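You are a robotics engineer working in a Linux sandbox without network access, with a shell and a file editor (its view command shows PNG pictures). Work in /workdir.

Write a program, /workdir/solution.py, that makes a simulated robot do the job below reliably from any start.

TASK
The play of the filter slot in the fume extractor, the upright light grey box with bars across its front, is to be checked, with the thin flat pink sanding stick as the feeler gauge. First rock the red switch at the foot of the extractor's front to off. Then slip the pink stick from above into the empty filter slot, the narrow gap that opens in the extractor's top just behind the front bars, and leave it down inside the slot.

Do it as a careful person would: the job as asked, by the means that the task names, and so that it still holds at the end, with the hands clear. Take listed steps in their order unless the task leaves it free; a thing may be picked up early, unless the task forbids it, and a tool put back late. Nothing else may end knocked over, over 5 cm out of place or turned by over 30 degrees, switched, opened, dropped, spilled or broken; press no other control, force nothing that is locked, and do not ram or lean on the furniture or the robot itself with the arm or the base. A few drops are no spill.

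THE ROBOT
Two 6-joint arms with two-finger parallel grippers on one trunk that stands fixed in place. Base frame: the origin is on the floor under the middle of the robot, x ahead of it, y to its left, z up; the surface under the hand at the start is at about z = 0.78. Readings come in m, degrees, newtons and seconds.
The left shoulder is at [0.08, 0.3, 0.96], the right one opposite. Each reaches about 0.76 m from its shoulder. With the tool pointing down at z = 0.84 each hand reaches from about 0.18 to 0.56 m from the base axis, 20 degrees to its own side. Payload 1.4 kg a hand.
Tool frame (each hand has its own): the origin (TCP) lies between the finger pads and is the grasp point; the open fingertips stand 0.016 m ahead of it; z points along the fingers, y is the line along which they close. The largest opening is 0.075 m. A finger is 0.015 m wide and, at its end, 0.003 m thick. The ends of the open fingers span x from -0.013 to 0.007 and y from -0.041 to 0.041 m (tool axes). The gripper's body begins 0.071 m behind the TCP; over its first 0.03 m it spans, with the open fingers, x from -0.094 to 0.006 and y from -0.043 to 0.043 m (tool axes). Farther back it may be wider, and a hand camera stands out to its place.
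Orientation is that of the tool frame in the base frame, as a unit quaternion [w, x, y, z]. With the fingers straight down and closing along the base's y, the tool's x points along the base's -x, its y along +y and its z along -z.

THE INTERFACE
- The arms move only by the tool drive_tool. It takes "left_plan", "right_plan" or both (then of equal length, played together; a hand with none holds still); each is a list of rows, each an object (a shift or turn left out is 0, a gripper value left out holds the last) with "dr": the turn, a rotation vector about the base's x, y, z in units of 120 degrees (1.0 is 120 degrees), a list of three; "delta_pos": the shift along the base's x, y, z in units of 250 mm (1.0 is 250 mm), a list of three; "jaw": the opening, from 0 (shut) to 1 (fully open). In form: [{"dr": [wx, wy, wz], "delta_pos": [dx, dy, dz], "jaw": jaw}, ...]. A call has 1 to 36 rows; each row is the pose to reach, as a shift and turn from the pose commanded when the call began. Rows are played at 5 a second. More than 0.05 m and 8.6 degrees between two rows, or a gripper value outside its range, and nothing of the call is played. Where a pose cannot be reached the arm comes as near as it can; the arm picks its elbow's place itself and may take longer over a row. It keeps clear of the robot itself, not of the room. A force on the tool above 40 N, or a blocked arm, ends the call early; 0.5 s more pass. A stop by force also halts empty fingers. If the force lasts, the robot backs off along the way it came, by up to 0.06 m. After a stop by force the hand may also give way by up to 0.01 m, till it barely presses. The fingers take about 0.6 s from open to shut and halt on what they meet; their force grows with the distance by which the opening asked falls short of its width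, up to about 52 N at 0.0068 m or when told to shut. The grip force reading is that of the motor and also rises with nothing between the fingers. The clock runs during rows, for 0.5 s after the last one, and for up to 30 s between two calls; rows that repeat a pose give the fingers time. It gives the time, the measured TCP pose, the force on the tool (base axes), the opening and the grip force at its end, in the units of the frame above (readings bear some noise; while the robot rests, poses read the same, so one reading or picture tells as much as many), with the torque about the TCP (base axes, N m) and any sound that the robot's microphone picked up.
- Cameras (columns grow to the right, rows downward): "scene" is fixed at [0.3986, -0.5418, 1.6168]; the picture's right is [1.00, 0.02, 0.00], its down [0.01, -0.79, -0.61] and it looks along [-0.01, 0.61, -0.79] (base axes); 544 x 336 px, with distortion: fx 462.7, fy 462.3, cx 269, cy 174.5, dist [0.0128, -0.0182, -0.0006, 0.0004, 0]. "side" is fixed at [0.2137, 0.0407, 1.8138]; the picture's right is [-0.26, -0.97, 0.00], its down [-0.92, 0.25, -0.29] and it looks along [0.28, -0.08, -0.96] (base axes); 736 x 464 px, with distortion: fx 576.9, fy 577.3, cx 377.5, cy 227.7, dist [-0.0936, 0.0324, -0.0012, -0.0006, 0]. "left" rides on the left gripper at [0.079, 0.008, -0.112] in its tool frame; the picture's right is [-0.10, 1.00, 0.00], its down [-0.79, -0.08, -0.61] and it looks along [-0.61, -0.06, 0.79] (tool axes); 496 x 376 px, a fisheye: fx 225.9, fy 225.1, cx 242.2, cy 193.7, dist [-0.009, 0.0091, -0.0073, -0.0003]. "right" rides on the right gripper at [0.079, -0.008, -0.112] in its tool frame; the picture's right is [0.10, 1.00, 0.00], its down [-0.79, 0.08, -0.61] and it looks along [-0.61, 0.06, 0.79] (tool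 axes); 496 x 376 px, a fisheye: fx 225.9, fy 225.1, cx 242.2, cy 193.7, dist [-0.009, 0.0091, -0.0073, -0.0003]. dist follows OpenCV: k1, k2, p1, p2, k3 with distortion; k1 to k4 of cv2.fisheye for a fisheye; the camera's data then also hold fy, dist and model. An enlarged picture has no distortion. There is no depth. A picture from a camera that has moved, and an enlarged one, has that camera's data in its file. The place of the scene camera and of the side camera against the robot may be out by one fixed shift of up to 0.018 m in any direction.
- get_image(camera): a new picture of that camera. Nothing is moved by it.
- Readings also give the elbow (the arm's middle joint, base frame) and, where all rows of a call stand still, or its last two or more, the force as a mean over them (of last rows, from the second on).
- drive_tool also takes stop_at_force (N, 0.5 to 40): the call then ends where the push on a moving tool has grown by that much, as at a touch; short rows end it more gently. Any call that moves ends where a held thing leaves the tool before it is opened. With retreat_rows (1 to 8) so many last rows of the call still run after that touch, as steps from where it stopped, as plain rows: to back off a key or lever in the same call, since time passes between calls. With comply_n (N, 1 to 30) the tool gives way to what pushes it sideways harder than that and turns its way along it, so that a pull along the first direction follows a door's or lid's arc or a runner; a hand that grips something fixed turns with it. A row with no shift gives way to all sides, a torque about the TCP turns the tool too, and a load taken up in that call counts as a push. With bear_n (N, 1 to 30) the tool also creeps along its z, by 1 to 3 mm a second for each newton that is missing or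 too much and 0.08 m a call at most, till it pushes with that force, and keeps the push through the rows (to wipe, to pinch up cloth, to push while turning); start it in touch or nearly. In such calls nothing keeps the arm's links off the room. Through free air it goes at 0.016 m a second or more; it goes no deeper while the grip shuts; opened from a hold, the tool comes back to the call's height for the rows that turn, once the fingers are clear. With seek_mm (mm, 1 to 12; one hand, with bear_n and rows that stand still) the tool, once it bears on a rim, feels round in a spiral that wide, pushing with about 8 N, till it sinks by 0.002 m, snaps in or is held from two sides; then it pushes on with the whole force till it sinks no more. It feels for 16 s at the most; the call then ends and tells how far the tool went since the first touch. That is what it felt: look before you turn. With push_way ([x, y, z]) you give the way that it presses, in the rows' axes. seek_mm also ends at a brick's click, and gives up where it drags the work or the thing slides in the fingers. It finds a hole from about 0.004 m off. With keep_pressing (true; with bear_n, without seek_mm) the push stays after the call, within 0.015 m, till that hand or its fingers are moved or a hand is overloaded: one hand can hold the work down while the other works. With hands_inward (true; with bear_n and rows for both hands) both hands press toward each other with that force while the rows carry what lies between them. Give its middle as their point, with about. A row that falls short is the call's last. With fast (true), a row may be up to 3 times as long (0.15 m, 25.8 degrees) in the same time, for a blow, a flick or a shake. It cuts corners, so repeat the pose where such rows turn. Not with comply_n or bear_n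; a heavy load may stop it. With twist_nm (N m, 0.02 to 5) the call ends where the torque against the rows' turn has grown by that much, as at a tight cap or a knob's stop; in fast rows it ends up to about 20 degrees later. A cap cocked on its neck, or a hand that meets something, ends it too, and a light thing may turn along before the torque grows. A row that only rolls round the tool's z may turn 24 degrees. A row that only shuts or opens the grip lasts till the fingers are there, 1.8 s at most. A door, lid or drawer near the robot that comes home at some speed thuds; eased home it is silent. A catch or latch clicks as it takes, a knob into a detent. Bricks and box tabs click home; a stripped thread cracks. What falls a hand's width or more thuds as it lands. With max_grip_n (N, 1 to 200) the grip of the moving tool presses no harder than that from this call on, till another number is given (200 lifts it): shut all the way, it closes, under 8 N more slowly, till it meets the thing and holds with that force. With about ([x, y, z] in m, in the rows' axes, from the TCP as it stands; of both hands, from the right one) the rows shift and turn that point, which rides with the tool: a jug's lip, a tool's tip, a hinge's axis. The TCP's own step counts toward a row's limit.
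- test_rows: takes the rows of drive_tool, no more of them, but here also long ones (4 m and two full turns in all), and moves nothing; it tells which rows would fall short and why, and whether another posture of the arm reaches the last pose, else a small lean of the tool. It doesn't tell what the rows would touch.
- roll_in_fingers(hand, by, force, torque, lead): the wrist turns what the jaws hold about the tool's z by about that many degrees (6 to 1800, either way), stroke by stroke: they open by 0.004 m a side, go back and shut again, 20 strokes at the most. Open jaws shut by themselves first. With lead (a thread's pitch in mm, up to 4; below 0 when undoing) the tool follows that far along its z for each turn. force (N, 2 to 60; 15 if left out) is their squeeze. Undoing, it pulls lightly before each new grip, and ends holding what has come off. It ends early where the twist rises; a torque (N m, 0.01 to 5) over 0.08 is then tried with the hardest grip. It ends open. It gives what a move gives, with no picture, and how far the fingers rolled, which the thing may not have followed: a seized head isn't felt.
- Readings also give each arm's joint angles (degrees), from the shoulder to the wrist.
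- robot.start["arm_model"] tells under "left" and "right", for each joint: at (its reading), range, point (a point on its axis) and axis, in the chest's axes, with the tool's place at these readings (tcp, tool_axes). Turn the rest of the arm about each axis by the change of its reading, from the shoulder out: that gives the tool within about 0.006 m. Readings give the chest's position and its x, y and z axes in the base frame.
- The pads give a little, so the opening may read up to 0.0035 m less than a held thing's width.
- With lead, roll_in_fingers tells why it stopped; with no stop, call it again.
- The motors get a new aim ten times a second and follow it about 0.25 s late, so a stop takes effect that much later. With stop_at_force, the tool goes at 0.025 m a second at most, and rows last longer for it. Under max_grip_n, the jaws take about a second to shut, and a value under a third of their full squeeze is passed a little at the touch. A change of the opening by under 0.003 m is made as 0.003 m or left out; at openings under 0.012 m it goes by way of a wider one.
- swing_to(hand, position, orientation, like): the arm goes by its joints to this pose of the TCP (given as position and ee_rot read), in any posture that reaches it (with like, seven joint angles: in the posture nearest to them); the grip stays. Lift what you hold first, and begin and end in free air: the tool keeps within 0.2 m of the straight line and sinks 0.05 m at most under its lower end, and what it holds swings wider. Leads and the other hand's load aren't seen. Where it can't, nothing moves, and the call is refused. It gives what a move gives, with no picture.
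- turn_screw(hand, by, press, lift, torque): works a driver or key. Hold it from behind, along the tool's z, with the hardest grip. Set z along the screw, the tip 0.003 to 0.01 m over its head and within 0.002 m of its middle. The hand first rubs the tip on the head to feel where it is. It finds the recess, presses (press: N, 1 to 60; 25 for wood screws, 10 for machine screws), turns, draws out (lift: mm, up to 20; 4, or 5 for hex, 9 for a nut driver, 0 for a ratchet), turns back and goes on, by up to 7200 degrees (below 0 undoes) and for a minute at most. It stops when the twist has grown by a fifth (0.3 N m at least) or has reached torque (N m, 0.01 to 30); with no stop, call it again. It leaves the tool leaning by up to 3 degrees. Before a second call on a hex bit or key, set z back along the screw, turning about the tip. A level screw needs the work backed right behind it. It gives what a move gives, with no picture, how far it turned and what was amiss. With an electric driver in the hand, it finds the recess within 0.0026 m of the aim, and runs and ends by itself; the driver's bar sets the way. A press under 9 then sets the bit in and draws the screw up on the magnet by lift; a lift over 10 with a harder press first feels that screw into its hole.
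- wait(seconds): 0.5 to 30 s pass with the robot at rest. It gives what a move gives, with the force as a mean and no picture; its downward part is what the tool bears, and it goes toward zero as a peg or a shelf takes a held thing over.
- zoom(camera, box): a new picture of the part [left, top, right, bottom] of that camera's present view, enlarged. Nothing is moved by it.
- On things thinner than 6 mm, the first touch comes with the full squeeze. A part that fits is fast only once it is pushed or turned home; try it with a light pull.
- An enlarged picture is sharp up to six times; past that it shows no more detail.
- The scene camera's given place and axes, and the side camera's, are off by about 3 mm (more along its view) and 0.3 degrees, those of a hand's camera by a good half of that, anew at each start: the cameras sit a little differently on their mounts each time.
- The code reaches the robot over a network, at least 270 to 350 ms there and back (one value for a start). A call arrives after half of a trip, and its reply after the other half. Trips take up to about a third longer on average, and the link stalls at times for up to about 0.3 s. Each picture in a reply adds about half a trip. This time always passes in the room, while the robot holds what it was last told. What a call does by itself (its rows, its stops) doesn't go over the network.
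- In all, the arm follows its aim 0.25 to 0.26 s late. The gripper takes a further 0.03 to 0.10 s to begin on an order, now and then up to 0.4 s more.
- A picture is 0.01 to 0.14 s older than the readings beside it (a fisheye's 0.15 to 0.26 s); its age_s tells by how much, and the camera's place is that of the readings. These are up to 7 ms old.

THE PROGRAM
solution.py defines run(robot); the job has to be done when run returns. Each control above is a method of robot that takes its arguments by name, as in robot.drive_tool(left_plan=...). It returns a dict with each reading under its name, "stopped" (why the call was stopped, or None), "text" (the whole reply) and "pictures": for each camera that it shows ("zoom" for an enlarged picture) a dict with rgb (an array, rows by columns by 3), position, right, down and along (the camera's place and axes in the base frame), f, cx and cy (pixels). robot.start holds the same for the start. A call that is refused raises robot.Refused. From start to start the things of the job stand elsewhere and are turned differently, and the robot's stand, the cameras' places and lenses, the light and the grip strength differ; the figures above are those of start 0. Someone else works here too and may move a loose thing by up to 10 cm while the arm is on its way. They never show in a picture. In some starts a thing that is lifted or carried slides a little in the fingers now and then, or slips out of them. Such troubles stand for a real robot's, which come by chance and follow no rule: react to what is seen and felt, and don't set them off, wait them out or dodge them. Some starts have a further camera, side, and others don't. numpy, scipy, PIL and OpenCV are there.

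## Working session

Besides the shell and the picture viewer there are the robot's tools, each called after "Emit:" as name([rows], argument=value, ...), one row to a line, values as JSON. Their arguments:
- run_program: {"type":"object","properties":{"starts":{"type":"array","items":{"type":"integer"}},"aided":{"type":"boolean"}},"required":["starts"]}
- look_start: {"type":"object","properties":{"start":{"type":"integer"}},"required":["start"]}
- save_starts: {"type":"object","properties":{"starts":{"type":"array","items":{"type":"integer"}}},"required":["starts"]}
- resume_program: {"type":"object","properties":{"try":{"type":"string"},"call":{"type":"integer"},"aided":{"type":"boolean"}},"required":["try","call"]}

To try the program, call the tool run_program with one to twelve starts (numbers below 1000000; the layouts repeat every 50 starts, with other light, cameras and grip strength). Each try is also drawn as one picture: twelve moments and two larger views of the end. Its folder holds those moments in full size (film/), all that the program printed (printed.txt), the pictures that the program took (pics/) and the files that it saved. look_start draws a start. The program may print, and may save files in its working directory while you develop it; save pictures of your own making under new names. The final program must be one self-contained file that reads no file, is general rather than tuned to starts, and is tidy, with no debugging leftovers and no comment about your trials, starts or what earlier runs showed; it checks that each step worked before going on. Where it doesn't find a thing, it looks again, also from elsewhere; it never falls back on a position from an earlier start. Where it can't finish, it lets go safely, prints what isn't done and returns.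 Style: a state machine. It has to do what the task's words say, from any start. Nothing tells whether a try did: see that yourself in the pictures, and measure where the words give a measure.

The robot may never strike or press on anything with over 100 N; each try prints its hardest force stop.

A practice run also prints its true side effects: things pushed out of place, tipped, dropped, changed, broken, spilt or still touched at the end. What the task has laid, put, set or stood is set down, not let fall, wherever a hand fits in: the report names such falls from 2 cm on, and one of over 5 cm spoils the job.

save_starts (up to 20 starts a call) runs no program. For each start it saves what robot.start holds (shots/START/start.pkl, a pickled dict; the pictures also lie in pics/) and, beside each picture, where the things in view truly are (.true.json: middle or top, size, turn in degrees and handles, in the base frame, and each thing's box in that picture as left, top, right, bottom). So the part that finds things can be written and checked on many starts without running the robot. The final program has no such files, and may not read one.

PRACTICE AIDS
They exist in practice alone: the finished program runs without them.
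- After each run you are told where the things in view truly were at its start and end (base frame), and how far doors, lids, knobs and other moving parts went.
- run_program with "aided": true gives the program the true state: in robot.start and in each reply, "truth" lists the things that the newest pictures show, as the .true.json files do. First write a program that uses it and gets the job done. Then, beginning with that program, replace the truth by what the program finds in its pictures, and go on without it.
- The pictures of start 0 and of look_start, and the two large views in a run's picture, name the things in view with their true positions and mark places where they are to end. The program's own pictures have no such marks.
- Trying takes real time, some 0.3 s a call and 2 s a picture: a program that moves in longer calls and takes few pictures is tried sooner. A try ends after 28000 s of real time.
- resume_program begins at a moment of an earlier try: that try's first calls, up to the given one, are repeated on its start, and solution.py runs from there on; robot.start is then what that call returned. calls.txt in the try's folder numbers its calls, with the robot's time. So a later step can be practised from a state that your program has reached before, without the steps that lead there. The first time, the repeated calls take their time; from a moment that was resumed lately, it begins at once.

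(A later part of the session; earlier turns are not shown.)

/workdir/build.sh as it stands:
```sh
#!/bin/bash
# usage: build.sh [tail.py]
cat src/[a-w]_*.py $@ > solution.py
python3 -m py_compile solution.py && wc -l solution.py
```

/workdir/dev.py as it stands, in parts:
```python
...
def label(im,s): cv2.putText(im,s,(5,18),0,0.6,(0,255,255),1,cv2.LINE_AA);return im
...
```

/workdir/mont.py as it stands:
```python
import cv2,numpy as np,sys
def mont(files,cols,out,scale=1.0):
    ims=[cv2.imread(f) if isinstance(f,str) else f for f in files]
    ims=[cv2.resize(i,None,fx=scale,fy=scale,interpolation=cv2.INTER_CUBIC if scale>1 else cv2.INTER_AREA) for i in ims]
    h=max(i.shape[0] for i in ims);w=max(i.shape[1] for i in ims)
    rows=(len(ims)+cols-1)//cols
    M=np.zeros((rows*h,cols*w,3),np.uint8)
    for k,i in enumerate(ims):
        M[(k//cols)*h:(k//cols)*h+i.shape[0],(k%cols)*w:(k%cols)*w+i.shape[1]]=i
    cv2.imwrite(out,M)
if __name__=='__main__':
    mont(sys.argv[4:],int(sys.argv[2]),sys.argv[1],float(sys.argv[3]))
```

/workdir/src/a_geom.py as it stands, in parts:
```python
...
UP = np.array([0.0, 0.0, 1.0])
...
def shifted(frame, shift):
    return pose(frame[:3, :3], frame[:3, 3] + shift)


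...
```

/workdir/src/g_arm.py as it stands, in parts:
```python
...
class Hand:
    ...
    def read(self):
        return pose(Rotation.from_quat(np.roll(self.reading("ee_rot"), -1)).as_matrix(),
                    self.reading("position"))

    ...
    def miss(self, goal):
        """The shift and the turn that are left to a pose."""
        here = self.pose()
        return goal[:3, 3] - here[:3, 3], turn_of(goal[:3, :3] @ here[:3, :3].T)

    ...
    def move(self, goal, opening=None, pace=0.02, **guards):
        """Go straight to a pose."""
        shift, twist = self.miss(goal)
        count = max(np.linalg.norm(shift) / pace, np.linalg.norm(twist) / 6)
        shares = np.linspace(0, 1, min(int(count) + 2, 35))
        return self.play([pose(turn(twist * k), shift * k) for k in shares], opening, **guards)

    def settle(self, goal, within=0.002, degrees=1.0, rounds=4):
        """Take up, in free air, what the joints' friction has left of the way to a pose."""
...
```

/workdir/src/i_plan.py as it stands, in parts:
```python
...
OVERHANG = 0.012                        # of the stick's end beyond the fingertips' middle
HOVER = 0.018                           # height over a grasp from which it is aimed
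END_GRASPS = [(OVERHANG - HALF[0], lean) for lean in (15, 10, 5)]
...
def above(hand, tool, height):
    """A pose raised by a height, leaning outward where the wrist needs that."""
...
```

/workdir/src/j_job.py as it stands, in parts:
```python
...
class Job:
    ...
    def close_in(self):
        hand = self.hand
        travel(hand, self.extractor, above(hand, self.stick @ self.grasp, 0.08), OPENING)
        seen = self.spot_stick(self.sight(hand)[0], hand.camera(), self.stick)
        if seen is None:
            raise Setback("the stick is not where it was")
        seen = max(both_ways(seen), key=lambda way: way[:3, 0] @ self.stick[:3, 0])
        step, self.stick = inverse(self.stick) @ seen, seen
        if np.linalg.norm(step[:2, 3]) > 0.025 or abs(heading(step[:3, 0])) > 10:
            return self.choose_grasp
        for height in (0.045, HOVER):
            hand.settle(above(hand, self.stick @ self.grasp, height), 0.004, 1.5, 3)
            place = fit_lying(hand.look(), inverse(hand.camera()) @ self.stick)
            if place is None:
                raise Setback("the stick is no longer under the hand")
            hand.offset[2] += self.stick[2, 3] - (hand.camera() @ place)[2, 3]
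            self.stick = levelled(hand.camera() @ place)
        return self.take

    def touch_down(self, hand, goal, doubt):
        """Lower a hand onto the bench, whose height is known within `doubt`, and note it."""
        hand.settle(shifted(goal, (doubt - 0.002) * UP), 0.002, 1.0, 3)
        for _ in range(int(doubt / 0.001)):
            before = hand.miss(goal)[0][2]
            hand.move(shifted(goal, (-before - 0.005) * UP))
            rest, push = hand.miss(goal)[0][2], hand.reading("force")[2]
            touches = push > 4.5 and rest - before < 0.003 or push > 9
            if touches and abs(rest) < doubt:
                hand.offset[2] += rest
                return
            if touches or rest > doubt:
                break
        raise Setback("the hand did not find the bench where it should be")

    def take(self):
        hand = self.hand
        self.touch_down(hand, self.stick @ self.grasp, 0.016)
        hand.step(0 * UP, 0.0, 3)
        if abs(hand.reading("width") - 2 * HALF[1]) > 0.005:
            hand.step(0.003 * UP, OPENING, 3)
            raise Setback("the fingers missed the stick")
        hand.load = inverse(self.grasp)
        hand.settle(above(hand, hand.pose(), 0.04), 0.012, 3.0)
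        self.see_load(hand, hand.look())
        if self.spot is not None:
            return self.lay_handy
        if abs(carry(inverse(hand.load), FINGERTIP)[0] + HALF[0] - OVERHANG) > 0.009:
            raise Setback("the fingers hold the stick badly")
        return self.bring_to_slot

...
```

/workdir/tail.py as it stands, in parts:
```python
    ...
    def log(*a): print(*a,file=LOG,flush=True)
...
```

View /workdir/runs/017_start18010/film.png

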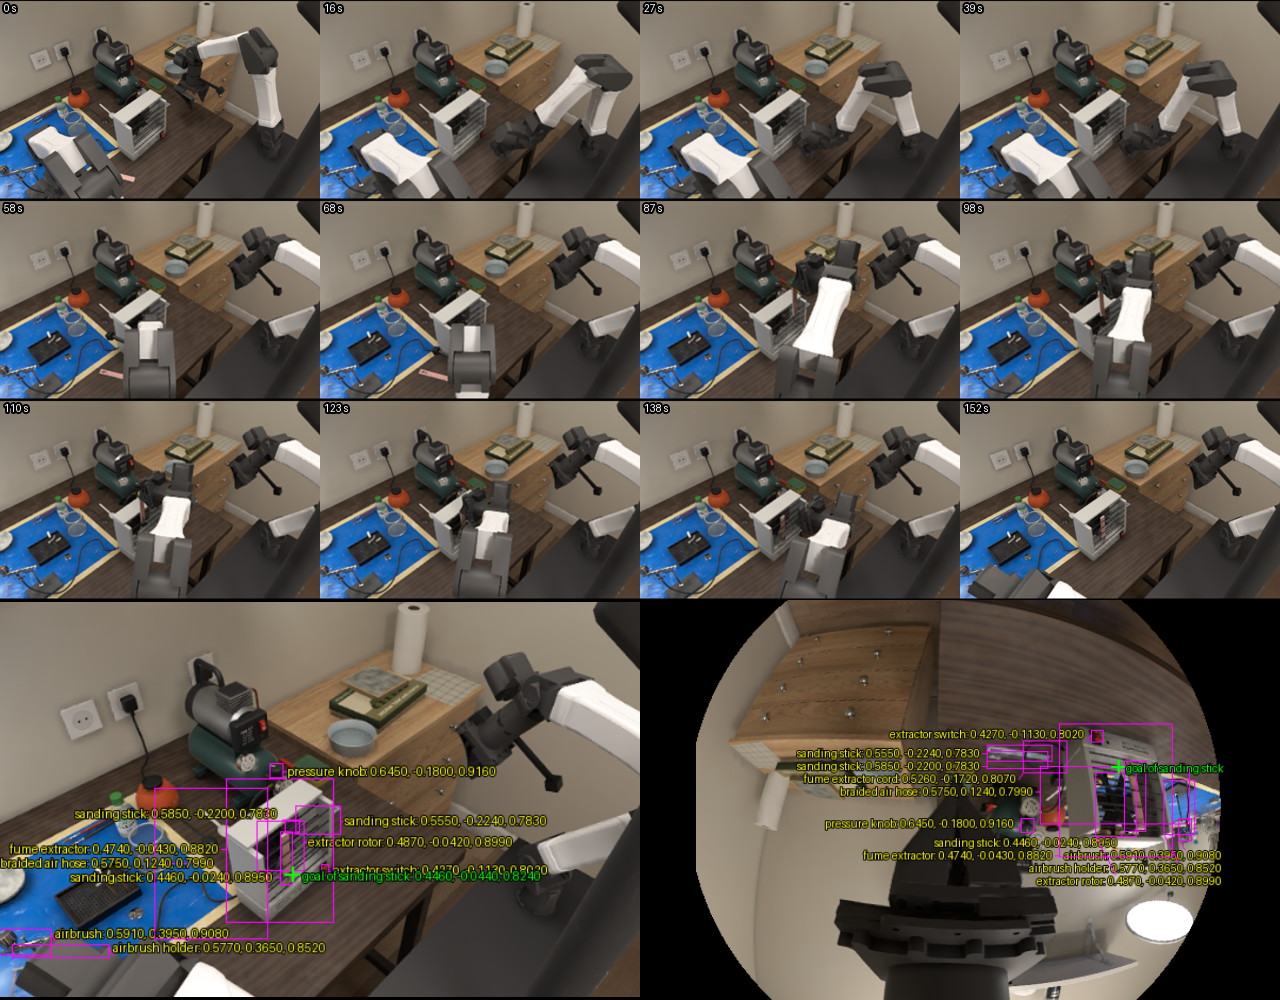

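```bash
cd /workdir && for d in runs/017_*; do echo -n "${d:9} "; grep -h "load tip" $d/log.txt | sed -E 's/.*load tip \[ *([-0-9.]+) +[-0-9.]+ +([-0-9.]+) *\] lean ([-0-9.]+).*/\1,\2,\3/' | tr '\n' ' '; echo; done
```

```text
start12004 1.4,0.,1.5 -59.,1.9,16.2 -59.,2.,15.3 -58.7,3.4,14.7 -58.7,3.4,14.7 -58.7,3.1,14.9 -58.7,3.1,14.6 -58.7,2.7,14.9 -58.7,1.,16.0 
start13001 1.5,0.3,-1.0 -60.,2.5,17.1 -60.,0.1,18.4 -61.1,-0.1,16.9 -60.9,0.7,16.5 -60.9,0.3,16.8 -60.9,-0.8,18.5 -60.9,-0.9,18.9 -60.9,1.3,17.7 
start14003 6.4,2.5,-18.0 -61.1,3.7,18.6 -61.1,2.9,18.6 -60.7,3.7,17.7 -61.1,4.3,17.5 -61.1,3.8,17.8 -61.1,3.9,17.8 -61.1,3.8,18.1 -61.1,2.7,18.7 
start15005 -58.5,0.3,15.5 -58.5,-2.2,16.2 -59.2,-1.4,15.0 -59.,-0.7,14.5 -59.,-1.,14.8 -59.,-1.5,15.4 -59.,-2.,15.9 -59.,-1.7,15.9 
start16007 -56.3,1.6,15.1 -56.3,-0.8,16.2 -57.,0.2,14.4 -56.5,1.2,13.9 -56.5,1.3,13.8 -56.5,0.2,15.4 -56.5,-0.1,15.8 -56.5,0.8,15.3 
start17008 -59.7,-0.9,16.1 -59.7,-2.7,16.6 -60.4,-2.1,15.5 -60.2,-1.3,15.1 -60.2,-1.6,15.2 -60.2,-2.2,16.1 -60.2,-2.6,16.4 -60.2,-3.3,17.1 
start18010 -55.,7.2,15.8 -55.,5.,16.4 -54.8,5.2,15.3 -52.4,5.9,15.1 -52.4,5.4,15.5 -52.4,5.1,16.1 -52.4,5.2,16.2 -52.4,5.2,16.2 
start19011 0.6,0.4,-14.6 -58.4,1.1,15.4 -58.4,-1.9,16.8 -59.4,-1.,14.9 -59.,0.1,14.3 -59.,0.1,14.5 -59.,-0.9,15.7 -59.,-0.9,16.3 -59.,0.3,15.5 
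start20012 -59.3,-1.6,15.2 -59.3,-3.1,15.7 -59.7,-3.4,15.1 -59.3,-2.1,14.2 -59.3,-2.2,14.2 -59.3,-3.,15.2 -59.3,-3.3,15.8 -59.3,-2.8,15.6 
start2018 2.6,0.1,-11.8 -58.3,4.3,16.4 -58.3,1.7,17.4 -59.,3.,15.5 -58.7,3.6,15.3 -58.7,3.4,15.4 -58.7,2.2,17.0 -58.7,2.,17.4 -58.7,3.,16.8 
start21013 0.2,0.3,-38.0 -59.,1.1,15.2 -59.,-1.,16.0 -59.6,0.1,14.5 -59.2,1.3,13.9 -59.2,1.2,14.0 -59.2,0.3,15.0 -59.2,-0.3,15.6 -59.2,0.1,15.4 
start22014 1.2,1.4,-29.6 -59.7,1.7,17.6 -59.7,-0.7,18.8 -60.,-0.1,17.0 -60.3,0.5,16.8 -60.3,0.3,16.9 -60.3,-0.8,18.3 -60.3,-0.4,18.4 -60.3,0.6,17.8 
```

```bash
cd /workdir && sed -n '/== close_in/,/== bring_to_slot/p' runs/017_start18010/log.txt | cut -c1-150; python3 - <<'EOF'
from dev import *
ims=[]
for run in('017_start18010','017_start20012','017_start2018','017_start17008'):
    D=pickle.load(open(f'runs/{run}/views.pkl','rb'))
    d=[d for d in D if d['tag']=='bring_to_slot' and d['V']['model']!='fisheye'][-1]
    im=d['V']['rgb'][:,:,::-1];h=im.shape[0]
    im=cv2.resize(np.clip(255*(im[int(h*.68):]/255)**.7,0,255).astype(np.uint8),(480,380))
    ims.append(label(im,run))
cv2.imwrite('v/a.png',np.hstack(ims))
EOF
```

```text
== close_in stick [-43.5 185.3   3. ] 26 grasp -58 lean 15 direct
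  58s l n25 tip [-95.7 159.   83.7] F [ 3.  -1.7  0.1] w 42.3 g 0  
  look 8 l  
    fix [-0.1 11.6 -7.7] [1.  2.6 2.6]
  61s l n3 tip [-93.8 158.6  47.1] F [-1.5  2.6  1.8] w 42.3 g 0  
  look 9 l  
  63s l n3 tip [-94.4 158.   19.1] F [0.3 0.6 2.6] w 42.3 g 0  
  look 10 l  
== take stick [-45.4 183.3   3. ] 27
  65s l n2 tip [-97.7 157.1  14.1] F [1.  0.5 2.8] w 42.3 g 0  
  66s l n2 tip [-97.  157.7  13.8] F [-0.6  0.1  6.2] w 42.3 g 0  
  68s l n4 tip [-98.3 160.5   0.6] F [-2.1  1.4  5.5] w 17.8 g 59  
  70s l n4 tip [-100.4  161.9   27.4] F [ 0.1  0.3 -2.6] w 17.8 g 60 foot [ 14.  219.4  29.2] ax [51.2 25.8 -0.1] 
  71s l n2 tip [-99.4 160.1  39.1] F [ 2.  -2.1 -2.4] w 17.8 g 60 foot [ 14.9 217.6  41. ] ax [51.2 25.8 -0. ] 
  look 11 l  
  look 12 l [189, 0, 282, 214] 
    load tip [-55.    0.    7.2] lean 15.8 side 1.2 centre [-49.9 183.8  31.1] ax [51.7 24.7 -0.9]
== bring_to_slot 
```

View /workdir/v/a.png

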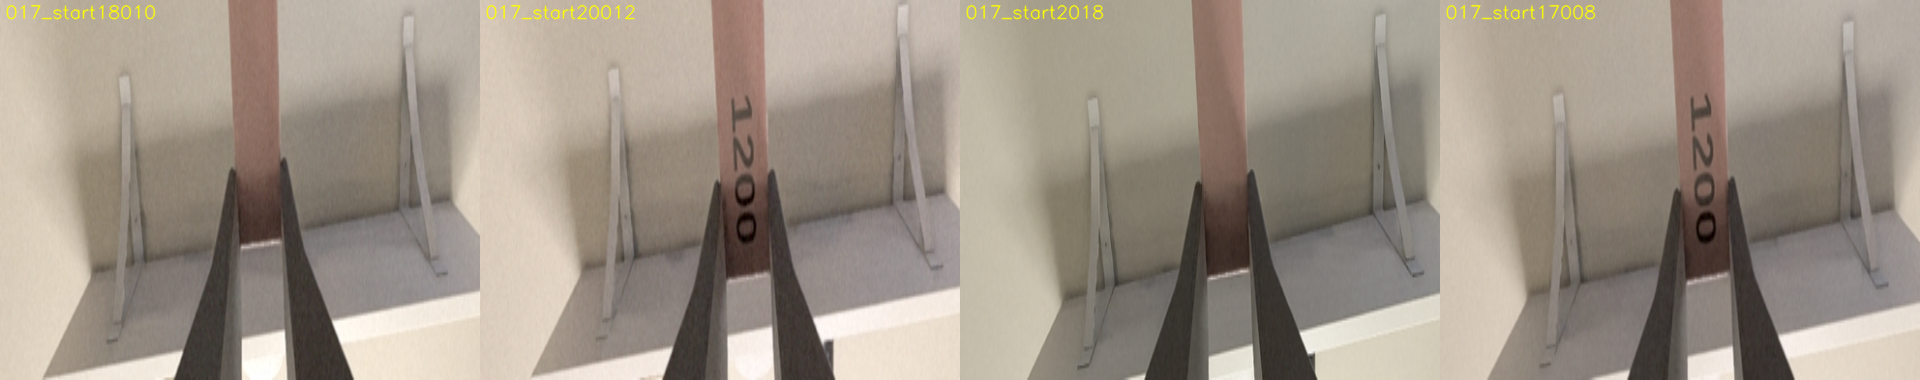

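```bash
cd /workdir && cat > t27.py <<'EOF'
import glob,re,sys,numpy as np
for d in sorted(sum((glob.glob(f'runs/{r}_*') for r in sys.argv[1:]),[])):
    s=open(d+'/log.txt').read();o=[]
    for m in re.finditer(r'== take.*?(?=\n==)',s,re.S):
        b=m.group(0)
        rows=[(float(x[0].split()[2]),float(x[1].split()[2]),float(x[2])) for x in re.findall(r'tip \[(.*?)\] F \[(.*?)\] w ([\d.]+)',b)]
        pre=[r for r in rows if r[2]>30]
        l=re.search(r'load tip \[(.*?)\]',b)
        o.append(' '.join('%.0f/%.1f'%r[:2] for r in pre[-4:])+' => %s'%(l.group(1).split()[2] if l else '-'))
    print(d[5:].ljust(15),' || '.join(o))
EOF
python3 t27.py 016 017
```

```text
016_start1000   4/0.7 2/3.8 2/3.9 2/5.0 => -1.7 || 14/1.3 8/3.3 4/2.7 4/4.9 => -0.5
016_start10028  10/1.6 6/1.6 2/3.2 1/5.6 => -2.9 || 8/1.1 3/-0.3 2/3.6 2/5.8 => -2.9
016_start11029  10/1.1 5/1.2 2/3.3 2/7.1 => -0.7 || 10/1.7 4/0.5 0/2.6 0/4.7 => -4.9
016_start12004  7/1.2 4/1.8 2/3.7 2/5.6 => -1.4 || 15/2.5 8/1.3 5/2.1 4/4.7 => -0.3 || 16/2.3 11/1.9 11/4.7 => 0.3
016_start2018   12/1.6 8/1.6 5/3.3 5/5.2 => 0.4 || 15/2.4 11/1.4 8/1.6 8/5.0 => 1.9
016_start3002   4/1.4 -2/1.3 -3/3.6 -3/6.3 => -3.7 || 9/1.8 2/0.8 -0/4.1 -0/6.5 => -3.7
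016_start4006   11/0.5 6/1.8 2/2.8 2/4.7 => -2.7
016_start5009   11/2.1 6/1.7 4/3.9 3/7.8 => 1.6 || 14/1.0 10/0.8 6/4.2 6/6.3 => 0.3
016_start6016   11/1.7 5/1.3 4/1.8 3/4.7 => 1.8 || 5/2.2 -0/0.3 -2/3.6 -2/5.5 => -5.1
016_start7025   9/1.8 5/1.0 1/2.2 1/6.0 => -2.9 || 16/1.7 9/1.2 5/4.3 5/6.5 => -1.6
016_start8026   17/1.6 10/1.6 7/1.9 7/5.2 => 5.3 || 15/2.2 9/2.3 9/3.4 8/7.0 => 3.4
016_start9027   12/3.0 8/2.0 4/5.4 4/9.4 => -3. || 10/1.3 8/1.5 5/3.4 4/5.4 => -3.9
017_start12004  10/1.7 4/2.0 3/3.5 3/5.3 => 0. || 15/1.9 10/1.2 7/4.0 6/6.1 => 1.9
017_start13001  13/2.0 8/1.8 4/4.2 4/6.7 => 0.3 || 15/1.6 11/1.5 10/7.5 => 2.5
017_start14003  5/0.3 4/3.2 3/4.1 3/5.8 => 2.5 || 17/2.0 14/2.1 13/4.0 13/5.7 => 3.7
017_start15005  14/1.5 10/1.3 6/2.4 6/6.7 => 0.3
017_start16007  15/1.8 10/3.1 7/3.8 6/6.2 => 1.6
017_start17008  6/0.3 5/1.7 4/3.9 4/6.1 => -0.9
017_start18010  14/2.8 14/6.2 => 7.2
017_start19011  16/1.2 10/1.6 5/1.5 5/5.0 => 0.4 || 15/1.9 8/-0.8 7/3.9 7/6.2 => 1.1
017_start20012  11/2.0 7/1.9 4/3.4 4/4.7 => -1.6
017_start2018   7/1.6 7/3.1 6/3.8 6/4.8 => 0.1 || 14/2.3 10/2.0 10/4.5 10/5.3 => 4.3
017_start21013  16/2.1 11/0.8 7/1.7 6/5.6 => 0.3 || 11/1.0 7/2.0 7/3.4 7/5.3 => 1.1
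017_start22014  15/2.1 10/2.4 5/2.1 4/6.3 => 1.4 || 16/0.9 11/1.5 9/5.9 => 1.7
```

```bash
cd /workdir && python3 - <<'EOF'
p='src/j_job.py';s=open(p).read()
s=s.replace('''        hand.settle(shifted(goal, (doubt - 0.002) * UP), 0.002, 1.0, 3)
        for _ in range(int(doubt / 0.001)):
            before = hand.miss(goal)[0][2]
            hand.move(shifted(goal, (-before - 0.005) * UP))
''','''        hand.settle(above(hand, goal, doubt - 0.002), 0.002, 1.0, 3)
        for _ in range(25):
            before = hand.miss(goal)[0][2]
            hand.move(above(hand, goal, -before - 0.005))
''')
s=s.replace("self.touch_down(hand, self.stick @ self.grasp, 0.016)","self.touch_down(hand, self.stick @ self.grasp, 0.024)")
s=s.replace("for height in (0.045, HOVER):","for height in (0.05, HOVER):")
open(p,'w').write(s)
p='src/i_plan.py';s=open(p).read()
s=s.replace("HOVER = 0.018  ","HOVER = 0.026  ")
open(p,'w').write(s)
EOF
./build.sh tail.py
```

```text
1448 solution.py
```

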